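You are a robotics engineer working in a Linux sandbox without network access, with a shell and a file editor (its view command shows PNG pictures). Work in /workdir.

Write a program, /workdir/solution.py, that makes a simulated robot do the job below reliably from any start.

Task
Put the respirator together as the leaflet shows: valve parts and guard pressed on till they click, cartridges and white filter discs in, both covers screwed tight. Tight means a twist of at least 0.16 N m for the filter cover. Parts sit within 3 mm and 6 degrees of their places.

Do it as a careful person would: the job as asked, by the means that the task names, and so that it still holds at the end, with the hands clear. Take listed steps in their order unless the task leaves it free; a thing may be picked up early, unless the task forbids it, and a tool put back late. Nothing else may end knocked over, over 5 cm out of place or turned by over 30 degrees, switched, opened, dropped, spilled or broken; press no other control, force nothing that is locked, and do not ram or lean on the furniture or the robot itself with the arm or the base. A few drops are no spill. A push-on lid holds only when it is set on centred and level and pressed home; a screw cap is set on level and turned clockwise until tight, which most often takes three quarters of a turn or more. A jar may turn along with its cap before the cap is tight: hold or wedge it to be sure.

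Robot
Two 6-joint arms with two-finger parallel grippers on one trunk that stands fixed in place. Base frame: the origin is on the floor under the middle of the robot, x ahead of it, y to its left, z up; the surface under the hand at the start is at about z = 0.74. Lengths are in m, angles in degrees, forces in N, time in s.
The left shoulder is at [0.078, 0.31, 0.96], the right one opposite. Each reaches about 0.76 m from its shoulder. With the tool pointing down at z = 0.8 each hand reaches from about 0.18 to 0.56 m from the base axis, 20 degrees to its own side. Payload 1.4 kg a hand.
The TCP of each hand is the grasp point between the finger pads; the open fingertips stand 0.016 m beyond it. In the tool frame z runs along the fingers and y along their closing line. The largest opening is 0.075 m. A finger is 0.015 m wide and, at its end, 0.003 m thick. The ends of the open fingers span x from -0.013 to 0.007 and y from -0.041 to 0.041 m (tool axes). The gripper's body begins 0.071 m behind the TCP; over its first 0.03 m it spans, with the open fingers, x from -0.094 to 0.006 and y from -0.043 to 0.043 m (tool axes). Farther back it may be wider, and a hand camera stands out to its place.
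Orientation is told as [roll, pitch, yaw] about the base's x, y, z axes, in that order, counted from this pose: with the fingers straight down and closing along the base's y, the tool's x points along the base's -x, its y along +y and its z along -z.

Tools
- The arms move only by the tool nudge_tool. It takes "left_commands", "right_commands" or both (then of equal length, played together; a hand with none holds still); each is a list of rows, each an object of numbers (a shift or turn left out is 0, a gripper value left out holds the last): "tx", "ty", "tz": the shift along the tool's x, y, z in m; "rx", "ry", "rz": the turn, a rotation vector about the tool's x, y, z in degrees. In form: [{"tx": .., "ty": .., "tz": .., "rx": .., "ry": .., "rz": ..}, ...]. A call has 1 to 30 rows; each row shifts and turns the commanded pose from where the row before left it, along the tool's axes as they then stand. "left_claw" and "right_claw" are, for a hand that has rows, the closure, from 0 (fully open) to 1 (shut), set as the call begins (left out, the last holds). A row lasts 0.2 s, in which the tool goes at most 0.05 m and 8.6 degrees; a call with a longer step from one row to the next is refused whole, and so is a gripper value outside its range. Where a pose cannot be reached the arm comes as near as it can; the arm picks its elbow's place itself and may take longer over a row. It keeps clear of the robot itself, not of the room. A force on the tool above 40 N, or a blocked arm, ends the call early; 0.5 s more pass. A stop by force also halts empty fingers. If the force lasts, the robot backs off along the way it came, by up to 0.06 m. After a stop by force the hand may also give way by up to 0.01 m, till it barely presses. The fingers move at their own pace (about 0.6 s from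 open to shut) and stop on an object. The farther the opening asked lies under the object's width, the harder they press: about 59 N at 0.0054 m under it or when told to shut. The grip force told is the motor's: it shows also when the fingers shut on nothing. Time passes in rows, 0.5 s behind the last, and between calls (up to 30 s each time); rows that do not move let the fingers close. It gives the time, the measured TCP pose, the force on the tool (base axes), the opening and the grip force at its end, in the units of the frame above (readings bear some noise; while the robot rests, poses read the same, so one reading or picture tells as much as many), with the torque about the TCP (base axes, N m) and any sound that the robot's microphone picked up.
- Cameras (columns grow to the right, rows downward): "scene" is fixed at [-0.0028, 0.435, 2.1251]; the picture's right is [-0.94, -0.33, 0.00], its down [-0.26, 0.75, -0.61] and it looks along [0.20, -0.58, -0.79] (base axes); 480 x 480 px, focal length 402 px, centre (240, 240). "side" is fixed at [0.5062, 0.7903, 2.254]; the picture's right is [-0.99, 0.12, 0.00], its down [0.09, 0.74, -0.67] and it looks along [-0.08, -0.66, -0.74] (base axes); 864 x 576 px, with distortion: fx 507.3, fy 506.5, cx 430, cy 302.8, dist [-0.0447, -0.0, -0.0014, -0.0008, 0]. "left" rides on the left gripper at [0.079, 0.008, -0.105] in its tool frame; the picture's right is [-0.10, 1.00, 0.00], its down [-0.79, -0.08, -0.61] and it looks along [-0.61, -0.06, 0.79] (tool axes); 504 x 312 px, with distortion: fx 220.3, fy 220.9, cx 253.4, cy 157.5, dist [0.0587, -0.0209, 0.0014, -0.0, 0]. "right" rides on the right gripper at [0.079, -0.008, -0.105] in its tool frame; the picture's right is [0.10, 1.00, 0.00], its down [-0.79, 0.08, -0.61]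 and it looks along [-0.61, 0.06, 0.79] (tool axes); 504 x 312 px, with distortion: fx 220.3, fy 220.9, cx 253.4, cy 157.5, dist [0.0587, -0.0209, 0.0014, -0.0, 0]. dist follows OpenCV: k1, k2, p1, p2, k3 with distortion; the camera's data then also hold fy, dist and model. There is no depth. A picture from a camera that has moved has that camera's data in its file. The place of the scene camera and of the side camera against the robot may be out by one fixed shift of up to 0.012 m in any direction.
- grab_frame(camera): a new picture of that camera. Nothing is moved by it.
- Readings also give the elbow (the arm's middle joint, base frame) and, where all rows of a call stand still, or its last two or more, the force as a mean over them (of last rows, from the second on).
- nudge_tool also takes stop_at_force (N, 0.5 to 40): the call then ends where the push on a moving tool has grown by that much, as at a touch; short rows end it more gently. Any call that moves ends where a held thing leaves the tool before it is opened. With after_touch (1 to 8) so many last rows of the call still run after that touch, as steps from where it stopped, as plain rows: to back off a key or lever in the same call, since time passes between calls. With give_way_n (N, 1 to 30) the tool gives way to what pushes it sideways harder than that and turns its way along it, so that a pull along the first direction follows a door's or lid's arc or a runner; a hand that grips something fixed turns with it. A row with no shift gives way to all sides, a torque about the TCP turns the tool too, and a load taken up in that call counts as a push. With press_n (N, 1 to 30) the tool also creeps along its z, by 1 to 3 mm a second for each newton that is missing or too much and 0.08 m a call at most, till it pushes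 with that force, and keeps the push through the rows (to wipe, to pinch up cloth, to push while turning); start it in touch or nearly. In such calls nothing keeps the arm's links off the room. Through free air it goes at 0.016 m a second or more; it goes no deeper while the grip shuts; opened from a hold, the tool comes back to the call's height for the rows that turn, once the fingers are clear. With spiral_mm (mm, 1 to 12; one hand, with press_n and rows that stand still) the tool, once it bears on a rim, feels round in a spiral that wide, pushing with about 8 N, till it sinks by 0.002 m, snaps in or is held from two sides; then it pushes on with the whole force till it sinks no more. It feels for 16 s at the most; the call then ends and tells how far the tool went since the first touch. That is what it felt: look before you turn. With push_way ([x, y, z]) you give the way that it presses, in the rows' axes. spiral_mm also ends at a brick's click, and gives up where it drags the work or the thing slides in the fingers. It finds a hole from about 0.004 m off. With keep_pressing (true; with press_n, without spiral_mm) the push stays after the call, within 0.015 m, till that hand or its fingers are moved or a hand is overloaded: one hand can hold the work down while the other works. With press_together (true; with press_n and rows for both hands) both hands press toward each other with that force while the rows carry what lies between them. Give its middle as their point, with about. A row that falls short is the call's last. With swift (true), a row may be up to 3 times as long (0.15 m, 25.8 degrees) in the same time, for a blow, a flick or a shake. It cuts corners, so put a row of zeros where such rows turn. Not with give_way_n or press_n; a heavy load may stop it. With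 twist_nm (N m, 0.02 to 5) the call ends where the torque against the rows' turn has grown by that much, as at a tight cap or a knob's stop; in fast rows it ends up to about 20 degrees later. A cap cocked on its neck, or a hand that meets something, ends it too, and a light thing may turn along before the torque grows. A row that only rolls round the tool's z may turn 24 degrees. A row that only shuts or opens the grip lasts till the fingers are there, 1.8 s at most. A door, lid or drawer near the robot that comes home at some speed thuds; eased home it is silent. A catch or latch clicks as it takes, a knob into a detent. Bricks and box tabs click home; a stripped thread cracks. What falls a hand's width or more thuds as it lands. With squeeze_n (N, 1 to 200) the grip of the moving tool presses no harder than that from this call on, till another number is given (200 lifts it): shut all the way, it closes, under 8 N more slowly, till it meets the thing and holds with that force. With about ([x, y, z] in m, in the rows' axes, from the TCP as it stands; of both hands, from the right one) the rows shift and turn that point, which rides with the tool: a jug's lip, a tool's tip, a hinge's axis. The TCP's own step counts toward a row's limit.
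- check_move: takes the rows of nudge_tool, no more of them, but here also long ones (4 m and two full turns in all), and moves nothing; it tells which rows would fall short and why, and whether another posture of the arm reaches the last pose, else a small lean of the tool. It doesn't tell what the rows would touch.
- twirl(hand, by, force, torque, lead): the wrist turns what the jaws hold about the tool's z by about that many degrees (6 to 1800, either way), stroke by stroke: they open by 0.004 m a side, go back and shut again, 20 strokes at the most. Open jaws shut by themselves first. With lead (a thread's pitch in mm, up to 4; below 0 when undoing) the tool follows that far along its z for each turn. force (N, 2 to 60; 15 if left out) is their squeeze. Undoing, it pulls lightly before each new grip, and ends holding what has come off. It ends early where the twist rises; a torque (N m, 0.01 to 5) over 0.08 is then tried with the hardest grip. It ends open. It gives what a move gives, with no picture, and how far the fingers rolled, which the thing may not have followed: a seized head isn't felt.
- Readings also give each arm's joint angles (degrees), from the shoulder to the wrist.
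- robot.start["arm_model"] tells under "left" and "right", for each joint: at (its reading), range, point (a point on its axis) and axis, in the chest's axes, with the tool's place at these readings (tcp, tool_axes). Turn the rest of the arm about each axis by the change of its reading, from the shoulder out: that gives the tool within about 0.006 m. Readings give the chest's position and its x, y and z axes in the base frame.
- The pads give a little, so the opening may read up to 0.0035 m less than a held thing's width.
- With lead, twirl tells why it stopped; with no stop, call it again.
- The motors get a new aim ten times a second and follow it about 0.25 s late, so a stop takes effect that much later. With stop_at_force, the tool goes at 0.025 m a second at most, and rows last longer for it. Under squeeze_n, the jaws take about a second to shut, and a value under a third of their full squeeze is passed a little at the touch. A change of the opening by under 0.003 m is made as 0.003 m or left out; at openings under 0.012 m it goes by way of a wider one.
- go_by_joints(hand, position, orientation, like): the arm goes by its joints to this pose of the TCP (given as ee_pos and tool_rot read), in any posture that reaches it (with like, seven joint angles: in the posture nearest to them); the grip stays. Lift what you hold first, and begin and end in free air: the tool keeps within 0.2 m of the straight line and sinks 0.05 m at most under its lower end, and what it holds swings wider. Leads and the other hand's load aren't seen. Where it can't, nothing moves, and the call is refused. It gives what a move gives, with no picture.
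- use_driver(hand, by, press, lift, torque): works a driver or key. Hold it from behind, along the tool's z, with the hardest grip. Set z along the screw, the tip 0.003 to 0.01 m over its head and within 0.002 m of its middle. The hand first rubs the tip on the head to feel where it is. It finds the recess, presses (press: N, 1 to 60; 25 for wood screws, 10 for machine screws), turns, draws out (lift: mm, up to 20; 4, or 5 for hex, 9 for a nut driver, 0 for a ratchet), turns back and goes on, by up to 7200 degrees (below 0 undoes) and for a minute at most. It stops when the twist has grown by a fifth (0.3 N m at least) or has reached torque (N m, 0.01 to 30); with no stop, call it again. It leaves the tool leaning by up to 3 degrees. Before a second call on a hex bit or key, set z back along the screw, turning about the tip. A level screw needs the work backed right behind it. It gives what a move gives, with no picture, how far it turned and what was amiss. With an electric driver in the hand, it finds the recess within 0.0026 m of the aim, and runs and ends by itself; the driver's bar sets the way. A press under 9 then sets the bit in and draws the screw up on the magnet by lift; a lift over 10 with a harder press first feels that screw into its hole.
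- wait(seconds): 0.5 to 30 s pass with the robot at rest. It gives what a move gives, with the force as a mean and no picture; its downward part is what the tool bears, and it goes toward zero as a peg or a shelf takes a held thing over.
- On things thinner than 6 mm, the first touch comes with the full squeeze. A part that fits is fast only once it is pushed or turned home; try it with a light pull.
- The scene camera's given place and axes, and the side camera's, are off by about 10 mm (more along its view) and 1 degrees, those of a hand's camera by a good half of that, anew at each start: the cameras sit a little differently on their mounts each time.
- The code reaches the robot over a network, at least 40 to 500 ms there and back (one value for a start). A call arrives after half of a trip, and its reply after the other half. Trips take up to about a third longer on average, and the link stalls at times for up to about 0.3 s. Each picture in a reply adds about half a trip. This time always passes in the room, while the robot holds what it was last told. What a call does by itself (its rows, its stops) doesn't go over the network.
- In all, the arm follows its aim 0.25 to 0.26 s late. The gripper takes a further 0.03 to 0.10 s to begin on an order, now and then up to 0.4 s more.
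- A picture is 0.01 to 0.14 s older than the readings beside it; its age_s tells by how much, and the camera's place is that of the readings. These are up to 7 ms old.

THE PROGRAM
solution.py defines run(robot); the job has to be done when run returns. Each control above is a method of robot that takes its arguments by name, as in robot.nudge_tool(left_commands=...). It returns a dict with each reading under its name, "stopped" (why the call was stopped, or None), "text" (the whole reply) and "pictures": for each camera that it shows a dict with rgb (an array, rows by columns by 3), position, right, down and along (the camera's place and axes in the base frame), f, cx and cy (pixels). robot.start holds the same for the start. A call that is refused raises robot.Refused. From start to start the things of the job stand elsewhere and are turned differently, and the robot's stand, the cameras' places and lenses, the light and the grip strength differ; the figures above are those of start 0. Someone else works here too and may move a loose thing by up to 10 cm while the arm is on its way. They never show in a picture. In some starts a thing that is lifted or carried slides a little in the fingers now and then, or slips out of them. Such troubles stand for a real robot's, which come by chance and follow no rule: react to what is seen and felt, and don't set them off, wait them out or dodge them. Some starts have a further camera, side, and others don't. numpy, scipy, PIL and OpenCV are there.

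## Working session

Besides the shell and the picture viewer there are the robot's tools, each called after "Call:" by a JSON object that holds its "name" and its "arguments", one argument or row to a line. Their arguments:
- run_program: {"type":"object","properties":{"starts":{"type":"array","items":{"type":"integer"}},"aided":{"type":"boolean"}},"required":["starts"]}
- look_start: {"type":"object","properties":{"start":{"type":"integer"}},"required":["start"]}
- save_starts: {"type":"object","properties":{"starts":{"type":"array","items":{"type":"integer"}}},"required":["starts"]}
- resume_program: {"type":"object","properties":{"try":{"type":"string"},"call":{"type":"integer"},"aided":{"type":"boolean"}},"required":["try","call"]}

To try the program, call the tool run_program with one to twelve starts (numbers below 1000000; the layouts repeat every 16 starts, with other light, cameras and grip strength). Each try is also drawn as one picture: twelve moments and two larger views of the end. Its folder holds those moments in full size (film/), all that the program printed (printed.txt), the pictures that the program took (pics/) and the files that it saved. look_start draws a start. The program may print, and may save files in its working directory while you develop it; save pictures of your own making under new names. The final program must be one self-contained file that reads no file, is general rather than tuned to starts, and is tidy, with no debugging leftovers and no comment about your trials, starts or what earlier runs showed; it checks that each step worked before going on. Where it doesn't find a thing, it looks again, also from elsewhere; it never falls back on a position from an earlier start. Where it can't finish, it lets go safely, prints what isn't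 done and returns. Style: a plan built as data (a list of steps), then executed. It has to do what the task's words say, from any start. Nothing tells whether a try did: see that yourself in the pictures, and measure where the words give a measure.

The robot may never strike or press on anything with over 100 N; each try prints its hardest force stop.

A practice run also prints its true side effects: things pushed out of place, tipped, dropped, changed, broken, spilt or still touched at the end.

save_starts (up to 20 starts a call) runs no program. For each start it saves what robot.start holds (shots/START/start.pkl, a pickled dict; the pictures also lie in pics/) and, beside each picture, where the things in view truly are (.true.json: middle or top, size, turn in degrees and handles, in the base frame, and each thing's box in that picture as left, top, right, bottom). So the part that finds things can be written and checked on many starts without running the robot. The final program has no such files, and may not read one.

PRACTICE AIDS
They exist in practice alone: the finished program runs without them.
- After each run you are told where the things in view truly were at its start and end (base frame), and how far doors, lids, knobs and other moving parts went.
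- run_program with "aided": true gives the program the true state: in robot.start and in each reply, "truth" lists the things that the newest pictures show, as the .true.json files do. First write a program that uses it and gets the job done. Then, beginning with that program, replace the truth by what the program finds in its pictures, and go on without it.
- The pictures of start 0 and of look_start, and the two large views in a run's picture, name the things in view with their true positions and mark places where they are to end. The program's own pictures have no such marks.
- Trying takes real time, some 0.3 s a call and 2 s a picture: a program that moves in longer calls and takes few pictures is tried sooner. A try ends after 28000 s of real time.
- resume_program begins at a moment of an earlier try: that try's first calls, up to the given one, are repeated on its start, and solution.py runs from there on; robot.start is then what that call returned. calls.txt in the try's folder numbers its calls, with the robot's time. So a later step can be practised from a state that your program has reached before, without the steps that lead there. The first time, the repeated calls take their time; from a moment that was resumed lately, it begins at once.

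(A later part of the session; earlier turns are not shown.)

```bash
cd /workdir && cat src/h_plan.py
```

```text
# ---------------------------------------------------------------- choosing grips and places

TIP = np.array([-1, 0, 10]) * MM    # the point between the pads that takes hold
FINGERTIPS = np.array([[5, 0, 15], [-7.5, 0, 14]]) * MM
# In mm: the width gripped, the gap beside each open finger, the heights of the fingertips and of the
# top over the foot. In degrees: the hand's lean, best and steepest for fitting. The squeeze in N.
# In mm over the board: the height of the foot clear of its site, where it enters the fit and where it sits;
# and how much higher it may seem to rest.
Handling = namedtuple("Handling", "width gap low top lean steepest squeeze above entry seated leeway", defaults=(0,) * 4)
HANDLING = {"facepiece": Handling(62, 6.5, 59, 97, 10, 45, 60),
            "seat": Handling(30, 8, 7, 22, 12, 22, 45, 62, 58.4, 52, 4),
            "orange": Handling(13, 7, 3, 12, 12, 25, 4, 78, 73, 67, 3),
            "guard": Handling(39, 8, 18, 33, 12, 22, 45, 75, 56.2, 50, 4),
            "blue": Handling(13, 7, 3, 12, 18, 28, 4, 70, 61.6, 54, 3.5),
            "cartridge": Handling(57, 7, 17, 26, 8, 20, 30, 83, 78, 66, 3),
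            "white": Handling(56, 7, -1.5, 3, 10, 20, 6, 98, 93.5, 93.5, 2),
            "cover": Handling(69, 3, 12, 33, 8, 20, 30, 102, 78.7, 75.5, 1.9)}
TURNING = Handling(69, 3, 15, 33, 0, 10, 7)     # a cover that is being screwed on
Grip = namedtuple("Grip", "cost arm part site how heading lean")
Strokes = namedtuple("Strokes", "score arm lean first last holder fork")
TURNING_Z, FORK_Z = 92 * MM, 91 * MM    # heights of the TIP over the board
STROKE_STEP, STROKE_STEPS = 6 * DEG, 27


def hand_cloud(hand, opening):
    """Points all over a hand, with some air round its body."""
    lumps = hand_hulls(hand, opening)
    padded = [lump + 6 * MM * np.sign(lump - lump.mean(0)) for lump in lumps[4:]]
    return np.vstack([filled(lump, 4) for lump in lumps[:4] + padded])


class Room:
    """Tells how near a hand comes to what lies about."""

    def __init__(self, heights):
        self.layers = np.array([cv2.dilate(heights, cv2.getStructuringElement(cv2.MORPH_ELLIPSE, (size, size)))
                                for size in (3, 5, 7, 11)])

    def cost(self, points):
        i, j = cells(points)
        return (np.inf, 4, 1.5, 0.5, 0)[(self.layers[:, i, j] < points[:, 2]).all(1).sum()]

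    def hides(self, point, eye):
        points = np.linspace(point, eye, 40)[5:]
        return (self.layers[1][cells(points)] > points[:, 2]).any()


def grip_pose(grip, up=0.0):
    """The hand's pose for a grip, or so many mm short of it."""
    axes, pose = tool_axes(grip.heading, grip.lean * DEG), grip.part.pose
    dip = -((FINGERTIPS - TIP) @ axes.T)[:, 2].min()
    foot = Pose(pose(SITES.get(grip.site, 0 * UP)), turn_onto(UP, pose.R[:, 2]))
    along = min(up, grip.how.top - grip.how.low + 6)
    return (foot @ Pose(UP * ((grip.how.low + along) * MM + dip) - axes @ TIP, axes)).shifted(UP * (up - along) * MM)


def short_of(grip, up):
    """The pose, so many mm clear of the part, from which shoulder and wrist bring the hand down to a grip."""
    return grip.arm.over(grip_pose(grip), TIP, grip_pose(grip, grip.how.top - grip.how.low + up)(TIP))


def holding(arm, in_hand, point, turn=0.0, tilt=0.0):
    """The hand's pose that has a held part upright with its foot at a point; the hand heads straight out
    from its arm but for 'turn'. With tilt, hand and part lean so much less."""
    axis = in_hand.R[:, 2]
    axes = tool_axes(arm.bearing(point) + turn, np.arctan2(-axis[0], -axis[2]))
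    axes = turn_onto(axes @ axis, UP) @ axes
    axes = rot(axes[:, 1] * tilt) @ axes
    return Pose(point - axes @ in_hand.t, axes)


def grips(scene, part, site=None, how=None):
    """All ways to take a part, or the facepiece by one of its sites. Squeezed along its length or width,
    the facepiece would give and spring the valve parts, so it is only gripped across a diagonal."""
    how = how or HANDLING[part.kind]
    room = Room(scene.terrain(without=() if site else (part,)))
    found = []
    for arm in scene.arms.values():
        cloud = hand_cloud(arm.hand, (how.width + 2 * how.gap) * MM)
        centre = part.pose(SITES.get(site, 0 * UP))
        turns = np.arange(-100, 101, 10)
        if site:
            diagonals = (np.arctan2(*part.pose.R[1::-1, 0]) - arm.bearing(centre)) / DEG % 90 + np.arange(-225, 136, 90)
            turns = [turn + aside for turn, aside in product(diagonals, (-9, 0, 9)) if abs(turn + aside) < 110]
        for turn, more in product(turns, range(-30, 51, 4)) if arm.distance(centre) < 0.72 else ():
            grip = Grip(0, arm, part, site, how, arm.bearing(centre) + turn * DEG, how.lean + more + 2)
            if not -18 < grip.lean < 62:
                continue
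            poses = grip_pose(grip), grip_pose(grip, how.top - how.low + 6)
            slack = min(map(arm.slack, poses))
            if slack > 2:
                near = max(room.cost(pose(cloud) + UP * max(1.5 - how.low, 0) * MM) for pose in poses)
                hidden = not site and room.hides(part.middle, poses[1](arm.tool.camera.local.t))
                failed = sum(hand == arm.hand and abs(heading - grip.heading) < 25 * DEG and abs(lean - grip.lean) < 10
                             for hand, heading, lean in part.fumbled)
                cost = (abs(grip.lean - how.lean) / 8 + abs(turn) / 60 + near + 25 * hidden + max(5 - slack, 0) / 3
                        + 3 * failed)
                found += [grip._replace(cost=cost)] * bool(np.isfinite(near))
    return sorted(found, key=lambda grip: grip.cost)


def way_is_clear(grip):
    """Whether the robot's own body is out of the way to a grip."""
    return grip.arm.clears_body(short_of(grip, 35), short_of(grip, 8), grip_pose(grip))


def serves(scene, arm, in_hand, how, site):
    """By how many degrees an arm reaches a site with a part held so."""
    return min(arm.slack(holding(arm, in_hand, scene.face.pose(SITES[site] + UP * z * MM)))
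               for z in (how.seated, how.above + 8))


def choose_grip(scene, parts, sites):
    """The best grip on one of these parts; if possible, one that serves to fit it at one of the sites."""
    options = []
    for part in parts:
        slacks = {}
        for grip in grips(scene, part):
            options.append(grip._replace(cost=grip.cost + 20))
            for site in sites if 0 <= grip.lean <= grip.how.steepest else ():
                key = grip.arm, grip.lean, site
                if key not in slacks:
                    slacks[key] = serves(scene, grip.arm, grip_pose(grip).inv() @ part.pose, grip.how, site)
                if slacks[key] > 2:
                    stretch = grip.arm.distance(scene.face.pose(SITES[site]))
                    options.append(grip._replace(cost=grip.cost + 15 * stretch + max(5 - slacks[key], 0) / 2))
    for grip in sorted(options, key=lambda grip: grip.cost)[:60]:
        if way_is_clear(grip):
            return grip
    raise Trouble("no way to take the " + NAMES[parts[0].kind])


def distance_map(blocked):
    return cv2.distanceTransform(np.uint8(~blocked), cv2.DIST_L2, 5) * CELL


def choose_rest(scene, arm, taker):
    """Where on the board a hand can put its part down for 'taker' to have it within easy reach: the arguments
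    of holding()."""
    part, heights = arm.held, scene.terrain(without=(arm.held,))
    places = GRID[::5, ::5].reshape(-1, 2)
    flat = distance_map(np.abs(scene.ground - BOARD_Z) > MM)[cells(places)] - RADIUS[part.kind]
    free = distance_map(heights > STAND_Z + MM)[cells(places)] - RADIUS[part.kind]
    costs = (np.abs(taker.distance(places) - 0.36) + 0.1 * np.linalg.norm(places - part.pose.t[:2], axis=1)
             + 2 * np.maximum(0.05 - free, 0) + np.maximum(0.33 - places[:, 0], 0))
    good = (flat > 0.008) & (free > 0.015)
    room, cloud = Room(heights), hand_cloud(arm.hand, arm.release)
    for tilt in np.array([0, 10, 20, 30]) * DEG:
        for place, turn in product(places[good][np.argsort(costs[good])[:150]], np.array([0, 35, -35]) * DEG):
            point = np.r_[place, BOARD_Z + RADIUS[part.kind] * np.sin(tilt)]
            pose = holding(arm, part.local, point, turn, tilt)
            if arm.slack(pose) > 3 and room.cost(pose(cloud) + 4 * MM * UP) == 0 and arm.clears_body(pose):
                return point, turn, tilt
    raise Trouble("no place to put the " + NAMES[part.kind])


def strain(scene, places, turn, sites):
    """How far the arms have to stretch for these sites with the facepiece at each of these places."""
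    left, right = ([arm.distance(places + (turn @ SITES[site])[:2]) for site in sites] for arm in scene.arms.values())
    if sites == PORT:
        return np.minimum(left[0], right[0]) - 0.035
    askew = (turn @ rot(-6 * DEG * UP))[0, 0] ** 2      # the cups should stand side by side, one for each hand
    return np.minimum(np.maximum(left[0], right[1]), np.maximum(left[1], right[0])) + 0.14 * askew


def choose_shift(scene, sites, limit):
    """A grip on the facepiece and a better pose for it, unless the strain for these sites is under the limit."""
    face = scene.face
    now = strain(scene, face.pose.t[:2], face.pose.R, sites)
    if now < limit:
        return None
    heights = scene.terrain(without=(face,))
    places = GRID[::3, ::3][scene.ground[::3, ::3] == np.float32(BOARD_Z)]
    edge = distance_map(scene.ground < BOARD_Z - MM)
    fixed, loose = distance_map(scene.ground > BOARD_Z + MM), distance_map(heights > scene.ground + MM)
    goals = []
    for angle in np.arange(-170, 181, 10) * DEG:
        turn, free = turn_onto(face.pose.R[:, 2], UP) @ face.pose.R @ rot(UP * angle), np.inf
        for centre, radius, foot in FOOTPRINT:
            under = cells(places + (turn @ centre)[:2] * MM)
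            free = np.minimum(free, loose[under] - radius * MM - 0.018)
            if foot:
                free = np.minimum(free, np.minimum(fixed[under] - 0.008, edge[under] + 0.004) - radius * MM)
        stretch = strain(scene, places, turn, sites)
        costs = (np.maximum(stretch, 0.435) + 0.5 * np.maximum(0.015 - free, 0) + 0.008 * abs(angle)
                 + 0.02 * np.linalg.norm(places - face.pose.t[:2], axis=1) + np.maximum(0.37 - places[:, 0], 0))
        costs[(free < 0) | (stretch > now - 0.012)] = np.inf
        goals += [(costs[i], Pose([*places[i], BOARD_Z], turn)) for i in np.argsort(costs)[:1] if np.isfinite(costs[i])]
    covered = [cover.site for cover in scene.covers]
    how = HANDLING["facepiece"]._replace(width=69, gap=3, low=85, top=108) if len(covered) == 2 else HANDLING["facepiece"]
    ways = [grip for site in CUPS if goals and (len(covered) == 2 or site not in covered)
            for grip in grips(scene, face, site, how)]
    room, options = Room(heights), []
    for (cost, goal), grip in product(sorted(goals, key=lambda goal: goal[0])[:14], sorted(ways, key=lambda way: way.cost)[:150]):
        pose = goal @ face.pose.inv() @ grip_pose(grip)
        if grip.arm.slack(pose) > 4 and room.cost(pose(hand_cloud(grip.arm.hand, FULL_OPENING))) == 0:
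            options.append((grip._replace(cost=cost + 0.002 * grip.cost), goal, pose))
    for grip, goal, pose in sorted(options, key=lambda option: option[0].cost)[:40]:
        if way_is_clear(grip) and grip.arm.clears_body(pose):
            return grip, goal
    return None


def at_site(scene, site, z, heading, lean):
    """The hand's pose with its TIP on the axis of a site."""
    axes = tool_axes(heading, lean * DEG)
    return Pose(scene.face.pose(SITES[site] + UP * z) - axes @ TIP, axes)


def fork_pose(scene, site, heading, lean, back=0.0):
    """The pose of a hand whose open fingers fork round the cover at a site, or so many mm short of it."""
    way = rot(UP * heading) @ [-1, 0, 0.3]
    return at_site(scene, site, FORK_Z, heading, lean).shifted(way * (8 + back) * MM)


def choose_strokes(scene, site):
    """How one hand turns the cover at a site while the other's open fingers fork round the other cover."""
    far = CUPS[1 - CUPS.index(site)]
    centre = scene.face.pose(SITES[site])
    along = centre - scene.face.pose(SITES[far])
    hand = "left" if along[1] > 0 else "right"
    arm, holder = scene.arms[hand], scene.arms[OTHER[hand]]
    cloud, fork_cloud = (hand_cloud(each.hand, FULL_OPENING) for each in (arm, holder))
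    room, options = Room(scene.terrain(without=(scene.face,))), []
    headings = arm.bearing(centre) + np.arange(17, -18, -1) * STROKE_STEP
    turning = {lean: [[at_site(scene, site, TURNING_Z + up * MM, heading, lean) for up in (0, 28)] for heading in headings]
               for lean in (0, 4, 8, 12)}
    reached = {lean: [min(map(arm.slack, poses)) > 2 and room.cost(poses[0](cloud)) == 0 for poses in turning[lean]]
               for lean in turning}
    for fork_lean, aside in product((76, 70, 64, 58), (0, 15, -15, 30, -30, 45, -45)):
        fork_heading = np.arctan2(along[1], along[0]) + aside * DEG
        path = [fork_pose(scene, far, fork_heading, fork_lean, back) for back in (0, 30, 60)]
        if min(map(holder.slack, path)) < 3 or max(room.cost(pose(fork_cloud)) for pose in path) > 0:
            continue
        tree = cKDTree(path[0](fork_cloud))
        for lean in turning:
            free = [ok and tree.query(np.vstack([pose(cloud) for pose in poses]), distance_upper_bound=0.014)[0].min() > 0.014
                    for ok, poses in zip(reached[lean], turning[lean])]
            for first, count in product(range(len(free)), range(5, STROKE_STEPS + 1)):
                if sum(free[first:first + count + 1]) > count:
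                    ends = headings[first], headings[first + count]
                    score = 6 * count - 2 * lean - 0.7 * abs(aside) - 0.1 * abs(np.mean(ends) - headings.mean()) / DEG
                    options.append(Strokes(score, arm, lean, *ends, holder, (far, fork_heading, fork_lean)))
    return max(options, key=lambda strokes: strokes.score, default=None)
```

```bash
cd /workdir && sed -n 1,330p src/i_job.py
```

```text
# ---------------------------------------------------------------- handling the parts

CREEP = doubt(0.4, 0.4)                         # how a held part may shift between two looks
SLIP = doubt((2, 1, 3), (3, 8, 3))              # how it may slip in the fingers
SLIDE = doubt((1, 1, 0.15), (0.2, 0.2, 1))      # how the facepiece may slide when it is touched
PRESS_FORCES = (9, 14, 19, 24, 28, 32, 35, 38)
CLICKING = ("seat", "orange", "guard", "blue")
# Where to try a part that does not go in: so many mm outward from the arm, and to the left.
TRIALS = ((0, 0), (0, 0), (-1.1, 0), (1.1, 0), (0, 1.3), (0, -1.3), (-1.6, 1.5), (-1.6, -1.5), (1.6, 1.5), (1.6, -1.5))
THREAD, PITCH = 720 * DEG, 3 * MM
TIGHT_TWIST, PROOF_TWIST = 0.3, 0.5             # N m, well over the 0.16 asked for
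TIGHT_HEIGHT = 69.5                             # mm, of the foot of a cover that is screwed home
FORK_GIVE = 7 * MM                              # how far the other hand gives way under the twist of a tight cover
WHITE_TOP, WHITE_RADIUS = 98.1, 27.5            # mm, of a white disc's edge as it shows from above
BARE_OFF, COVERED_OFF, TIGHT_OFF = 1.5, 2.2, 2.6    # mm that a white disc may lie off, with room for later shifts


def has_lost(arm):
    return arm.held and arm.tool.opening < 0.3 * HANDLING[arm.held.kind].width * MM


def watch(scene, arm, *parts):
    """Looks how the held part sits, and whether these others are still about where they were thought to be."""
    if has_lost(arm):
        raise Trouble(f"the {NAMES[arm.held.kind]} has slipped out")
    if arm.held:
        arm.held.loosen(CREEP)
    shown = scene.look(arm)
    for part in parts + (arm.held,):
        found = scene.view.found.get(part)
        if found is None or shown[part] is None or shown[part] and found.mean() > 0.66:
            continue
        before, held = scene.belief.snapshot(), part is arm.held
        (part if held else part.parent or part).loosen(SLIP if held else doubt((4, 4, 0.3), (0.3, 0.3, 5)))
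        if not scene.view.measure(part, least=0.72 if held else 0.58, count=1.15 * found.sum()):
            scene.belief.restore(before)
            if held and not shown[part]:
                continue
            if found.mean() < 0.4 and not shown[part]:
                raise Trouble(f"the {NAMES[part.kind]} has moved")
        part.missed = 0


def take_aim(scene, arm, thing, aim, point, within):
    """Looks and turns the wrist by turns, until the shoulder alone would swing a point of the hand to the aim."""
    for _ in range(4):
        watch(scene, arm, thing)
        if arm.line_up(aim(), point, within):
            return


def come_round(scene, grip):
    """From just above a part, comes down round it and grips it. Fingers that land on it go up and try anew."""
    arm, part, how = grip.arm, grip.part, grip.how
    clear = how.top - how.low
    for _ in range(3):
        arm.trim(grip_pose(grip, clear + 5), TIP, 1.5 * MM, 3 * MM, tries=4)
        take_aim(scene, arm, part, lambda: grip_pose(grip, clear - 1), TIP, min(how.gap / 4, 1.2) * MM)
        arm.sink(grip_pose(grip, clear - 2), TIP)
        for up in np.linspace(clear - 2, 0, int((clear - 2) / 8) + 2)[1:]:
            if arm.trim(grip_pose(grip, up), TIP, MM, (3 if up else 1.2) * MM, tries=3 if up else 5)[2] < -4 * MM:
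                break
        watch(scene, arm, part)
        if norm(arm.miss(grip_pose(grip), TIP)) < 3.5 * MM:
            arm.send(still=9, opening=0, squeeze_n=how.squeeze)
            if not 0.35 * how.width < arm.tool.opening / MM < how.width + 4:
                break
            return
    part.missed += 1
    raise Trouble("the fingers do not get round the " + NAMES[part.kind])


def take(scene, grip):
    """Goes to a part, grips it and lifts it."""
    arm, part, how = grip.arm, grip.part, grip.how
    scene.park(scene.arms[OTHER[arm.hand]])
    arm.release = min((how.width + 2 * how.gap) * MM, FULL_OPENING)
    part.fumbled.append((arm.hand, grip.heading, grip.lean))
    arm.travel(grip_pose(grip), opening=arm.release)
    watch(scene, arm, part)
    for up, pace in ((35, 1), (8, 0.3)):
        arm.line(short_of(grip, up), pace=pace)
        watch(scene, arm, part)
    come_round(scene, grip)
    part.hand_to(arm.tool)
    part.loosen(doubt((0.7, 1.5, 0.7), 3 if how.width < 35 else 1))
    arm.held, part.site, part.fumbled = part, None, []
    watch(scene, arm)
    arm.rise(arm.tool.pose.t[2] + 0.055, pace=0.4)
    watch(scene, arm)


def let_go(scene, arm, opening, onto):
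    arm.relax()
    part, arm.held, arm.release = arm.held, None, opening
    part.hand_to(onto)
    arm.send(still=5, opening=opening)


def put_down(scene, arm, pose, z=HOVER_Z):
    """Sets the held part down on the board, with the hand at this pose."""
    part, inward = arm.held, np.r_[arm.pivot - pose.t[:2], 0] / arm.distance(pose.t)
    pose = max((pose.shifted(inward * way * MM) for way in range(0, 21, 4)),
               key=lambda each: min(arm.slack(each.shifted(12 * MM * UP)), 1))
    arm.travel(pose, z, pace=0.6)
    watch(scene, arm)
    arm.line(pose.shifted(12 * MM * UP), pace=0.5)
    watch(scene, arm)
    for up in (5, 0, -3):
        arm.trim(pose.shifted(up * MM * UP), TIP, 1.5 * MM, tries=3)
    let_go(scene, arm, arm.release, None)
    part.loosen(doubt(3, 12 if abs(part.pose.R[2, 2]) < 0.99 else 4))
    scene.level(part, BOARD_Z)
    arm.rise()
    watch(scene, arm, part)


def unload(scene, arm, taker):
    """Frees a hand: the facepiece goes back to its place, another part to where 'taker' reaches it."""
    if arm.held is scene.face:
        put_down(scene, arm, scene.face_stood @ scene.face.local.inv(), arm.tool.pose.t[2])
    else:
        put_down(scene, arm, holding(arm, arm.held.local, *choose_rest(scene, arm, taker)))


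def free_hands(scene):
    """Puts down what a hand still holds, after looking for what has moved."""
    for arm in scene.arms.values():
        if arm.held:
            if arm.held is not scene.face:
                scene.survey([part for part in scene.belief.parts if part.parent is None])
            unload(scene, arm, arm)


def make_handy(scene, sites, limit):
    """Moves the facepiece to where the arms reach these sites with ease."""
    for _ in range(3):
        shift = choose_shift(scene, sites, limit)
        if not shift:
            return
        grip, goal = shift
        scene.face_stood = scene.face.pose
        take(scene, grip)
        put_down(scene, grip.arm, goal @ scene.face.local.inv(), grip.arm.tool.pose.t[2])


def place_on(scene, part, site):
    """How far a part is off the axis of a site, and the height of its foot, in mm."""
    off = (part.against(scene.face)[0].t - SITES[site]) / MM
    return norm(off[:2]), off[2]


def lower_in(scene, arm, site):
    """Brings the held part over a site and lowers it until it rests there."""
    part, face = arm.held, scene.face
    how = HANDLING[part.kind]
    near, inside = min(how.above, how.entry + 5), max(how.entry - 3, how.seated - 1)
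    landing = (how.entry + how.seated) / 2

    def at(z, aside=(0, 0)):
        point = face.pose(SITES[site] + UP * z * MM)
        return holding(arm, part.local, point + rot(UP * arm.bearing(point)) @ [*aside, 0] * MM)

    def descend(start, end, aside=(0, 0)):
        for z in np.linspace(start, end, int(np.ceil((start - end) / 5)) + 1)[1:]:
            miss = arm.trim(at(z, aside), part.local.t, 0.7 * MM, (2 if z > how.seated else 1) * MM, tries=3)
            watch(scene, arm, face)
            if miss[2] < -3 * MM:
                return

    def short(up):
        return arm.over(at(landing), part.local.t, at(how.above + up)(part.local.t))

    def tilt():
        """By how many mm one side of the part will land before the other, if only shoulder and wrist move."""
        landed = arm.over(arm.tool.pose, part.local.t, at(landing)(part.local.t)) @ part.local
        return norm(landed.R[:2, 2]) * 2 * RADIUS[part.kind] / MM

    arm.travel(at(how.above))
    watch(scene, arm, face)
    for up, pace in ((20, 1), (6, 0.25)):
        arm.line(short(up), pace=pace)
        watch(scene, arm, face)
    for last in (False, False, True):
        for _ in range(3):
            if tilt() > 1:
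                arm.turn_joints(arm.tool.joints_for(short(6))[0] - arm.tool.q, part.local.t)
                watch(scene, arm, face)
        if part.missed > 2:
            raise Trouble(f"the {NAMES[part.kind]} has slipped")
        if how.above > near:
            arm.trim(at(how.above + 1), part.local.t, over=2.5 * MM)
            watch(scene, arm, face)
            descend(how.above, near + 4)
        if last or tilt() < 2.2:
            break
        arm.trim(at(how.above + 6), part.local.t, 2 * MM, 3 * MM, tries=3)
    for aside in TRIALS:
        arm.trim(at(near, aside), part.local.t, 2 * MM, 2.5 * MM, tries=4)
        take_aim(scene, arm, face, lambda: at(how.entry, aside), part.local.t, 0.45 * MM)
        arm.sink(at(inside), part.local.t)
        watch(scene, arm, face)
        if part.kind == "white":
            return
        entered = place_on(scene, part, site)[1] < how.entry - 1
        if entered:
            descend(max(inside, how.seated), how.seated)
        if entered or part.kind not in RUBBER:
            for command in [arm.pushing(arm.tool.q, part.local.t, -force * UP) for force in (3, 5)]:
                arm.send_exactly(command)
            face.loosen(0.4 * SLIDE)
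            watch(scene, arm, face)
        height = place_on(scene, part, site)[1]
        if height < how.seated + how.leeway:
            return
        if part.kind in RUBBER and 1 < abs(height - how.entry) < 6:     # it stands on the pin, which tells its height
            part.loosen(doubt(2, 0))
            scene.belief.observe(part, face, Pose(UP * how.entry * MM, part.against(face)[0].R), np.eye(6)[2:3] / (0.6 * MM))
            watch(scene, arm, face)
        arm.relax()
    raise Trouble(f"the {NAMES[part.kind]} does not go into its place")


def press_home(scene, arm, site):
    """Pushes harder and harder until it clicks. The push slants toward the facepiece's middle, lest it tip."""
    part, clicks = arm.held, scene.clicks
    if HANDLING[part.kind].squeeze < 20:
        arm.send(still=5, opening=0, squeeze_n=20)
    q, start = arm.tool.q, arm.tool.pose.t
    way = -UP - 0.2 * scene.face.pose.R @ SITES[site] / norm(SITES[site]) * (site in CUPS)
    force = 5
    for more in PRESS_FORCES:
        stop = arm.send([arm.pushing(q, part.local.t, way * each) for each in np.linspace(force, more, 4)[1:]],
                        still=3, may_stop=True)
        force = more * (not stop)
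        if stop or scene.clicks > clicks or norm(arm.tool.pose.t - start) > 0.025:
            break
    if force:
        arm.send([arm.pushing(q, part.local.t, way * each) for each in np.linspace(force, 0, 6)[1:]], still=2, may_stop=True)
    scene.face.loosen(3 * SLIDE)
    if scene.clicks == clicks:
        raise Trouble(f"the {NAMES[part.kind]} did not click")


def sweep(arm, start, centre, angle, push=0, step=STROKE_STEP, **options):
    """Turns the hand from a pose about the upright through a point, pushing down with so many N."""
    q, lag, commands = arm.tool.q, 0, []
    for part in np.linspace(0, angle, int(np.ceil(abs(angle) / step - 0.01)) + 1)[1:]:
        turn = rot(UP * part)
        before, q = q, arm.tool.joints_for(Pose(centre + turn @ (start.t - centre), turn @ start.R))[0]
        lag = np.clip(lag + 2 * (q - before), -JOINT_LAG, JOINT_LAG)
        commands.append(arm.pushing(q + lag, TIP, -push * UP))
    return arm.send(commands, still=2, pace=1.12, **options)


def catch_thread(scene, arm, site):
    """An easy grip lets the cover settle level; after a first little turn it stays on."""
    cover = arm.held
    arm.send(still=4, opening=0, squeeze_n=TURNING.squeeze)
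    cover.loosen(doubt(0.7, 2))
    watch(scene, arm, scene.face)
    cover.turned = 44 * DEG
    sweep(arm, arm.tool.pose, cover.pose.t, -cover.turned, push=4, step=4 * DEG)
    scene.face.loosen(doubt((2, 2, 0.15), (0.2, 0.2, 3)))


def disown(part, why, sigmas=doubt(4, 6)):
    """Takes it that a part only lies loose on the facepiece."""
    part.hand_to(None)
    part.loosen(sigmas)
    part.site, part.firm = None, False
    raise Trouble(f"the {NAMES[part.kind]} {why}")


def sight_white(scene, site):
    """Sights the far edge of the white disc at a site from three sides; under a cover, through its windows."""
    face, cover = scene.face, next((cover for cover in scene.covers if cover.site == site), None)
    place = face.pose(SITES[site])
    arm = min(scene.arms.values(), key=lambda arm: arm.distance(place))
    scene.park(scene.arms[OTHER[arm.hand]])
    lean, widest, dark = (24, 90, 0.27) if cover and cover.tight else (10, 70, 0.62)
    poses = [at_site(scene, site, 128 * MM, arm.bearing(place) + turn * DEG, lean) for turn in range(-widest, widest + 1, 10)]
    poses = [pose for pose in (arm.raised(pose, 0) for pose in poses) if arm.slack(pose) > 1]
    if not poses:
        raise Trouble("no view of the white filter disc")
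    sights = []
    for pose in poses[0], poses[len(poses) // 2], poses[-1]:
        arm.travel(pose, opening=FULL_OPENING)
        arm.line(pose, pace=0.5)
        watch(scene, arm, cover or face)
        top = SITES[site] + UP * WHITE_TOP * MM
        if cover:
            top = cover.local.t + UP * ((WHITE_TOP - TIGHT_HEIGHT) * MM - max(THREAD - cover.turned, 0) / (2 * np.pi) * PITCH)
        sights.append(scene.view.far_edge(face.against(arm.tool.camera)[0] @ Pose(top), dark))
    arm.rise()
    return sights


def white_offset(sights):
    """How far a white disc lies off its site, in mm along the facepiece's x and y. Besides, it may look too wide,
    and too far along the sight, in all sights or in one."""
    rows = np.vstack([np.c_[3 * ways, np.full(len(ways), 0.4), np.outer(ways @ along, np.r_[0.7, 0.35 * own])]
                      for (ways, _, along), own in zip(sights, np.eye(len(sights)))])
    values = np.concatenate([radii for _, radii, _ in sights]) - WHITE_RADIUS
    solution = np.zeros(rows.shape[1])
    for scale in (3, 2, 1, 0.5, 0.35, 0.35, 0.35):
        weighted = rows.T / 0.5 ** 2 / (1 + ((values - rows @ solution) / scale) ** 2)
        solution = np.linalg.solve(weighted @ rows + np.eye(len(solution)), weighted @ values)
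    return 3 * solution[:2]


def check_white(scene, white, allowed):
    """Measures where a white disc lies. One that is too far off is laid bare, to be laid anew;
    each time that happens a little more is allowed, up to the task's 3 mm."""
    site, offset = white.site, white_offset(sight_white(scene, white.site))
    white.restart(Pose(SITES[site] + np.r_[offset, HANDLING["white"].seated] * MM), doubt(0, 0), scene.face)
    if norm(offset) > np.interp(white.relaid, [0, 6], [allowed, 3]):
        white.relaid += 1
        for cover in scene.covers:
            if cover.site == site:
                take_off(scene, cover)
        disown(white, f"lies {norm(offset):.1f} mm off the middle", doubt((2, 2, 0.3), 0.3))


def check_whites(scene, step):
    scene.survey([scene.face] + scene.covers)
    for cover in scene.covers:
        white = next(part for part in scene.fitted(cover.site) if part.kind == "white")
        check_white(scene, white, TIGHT_OFF if cover.tight else COVERED_OFF)
```

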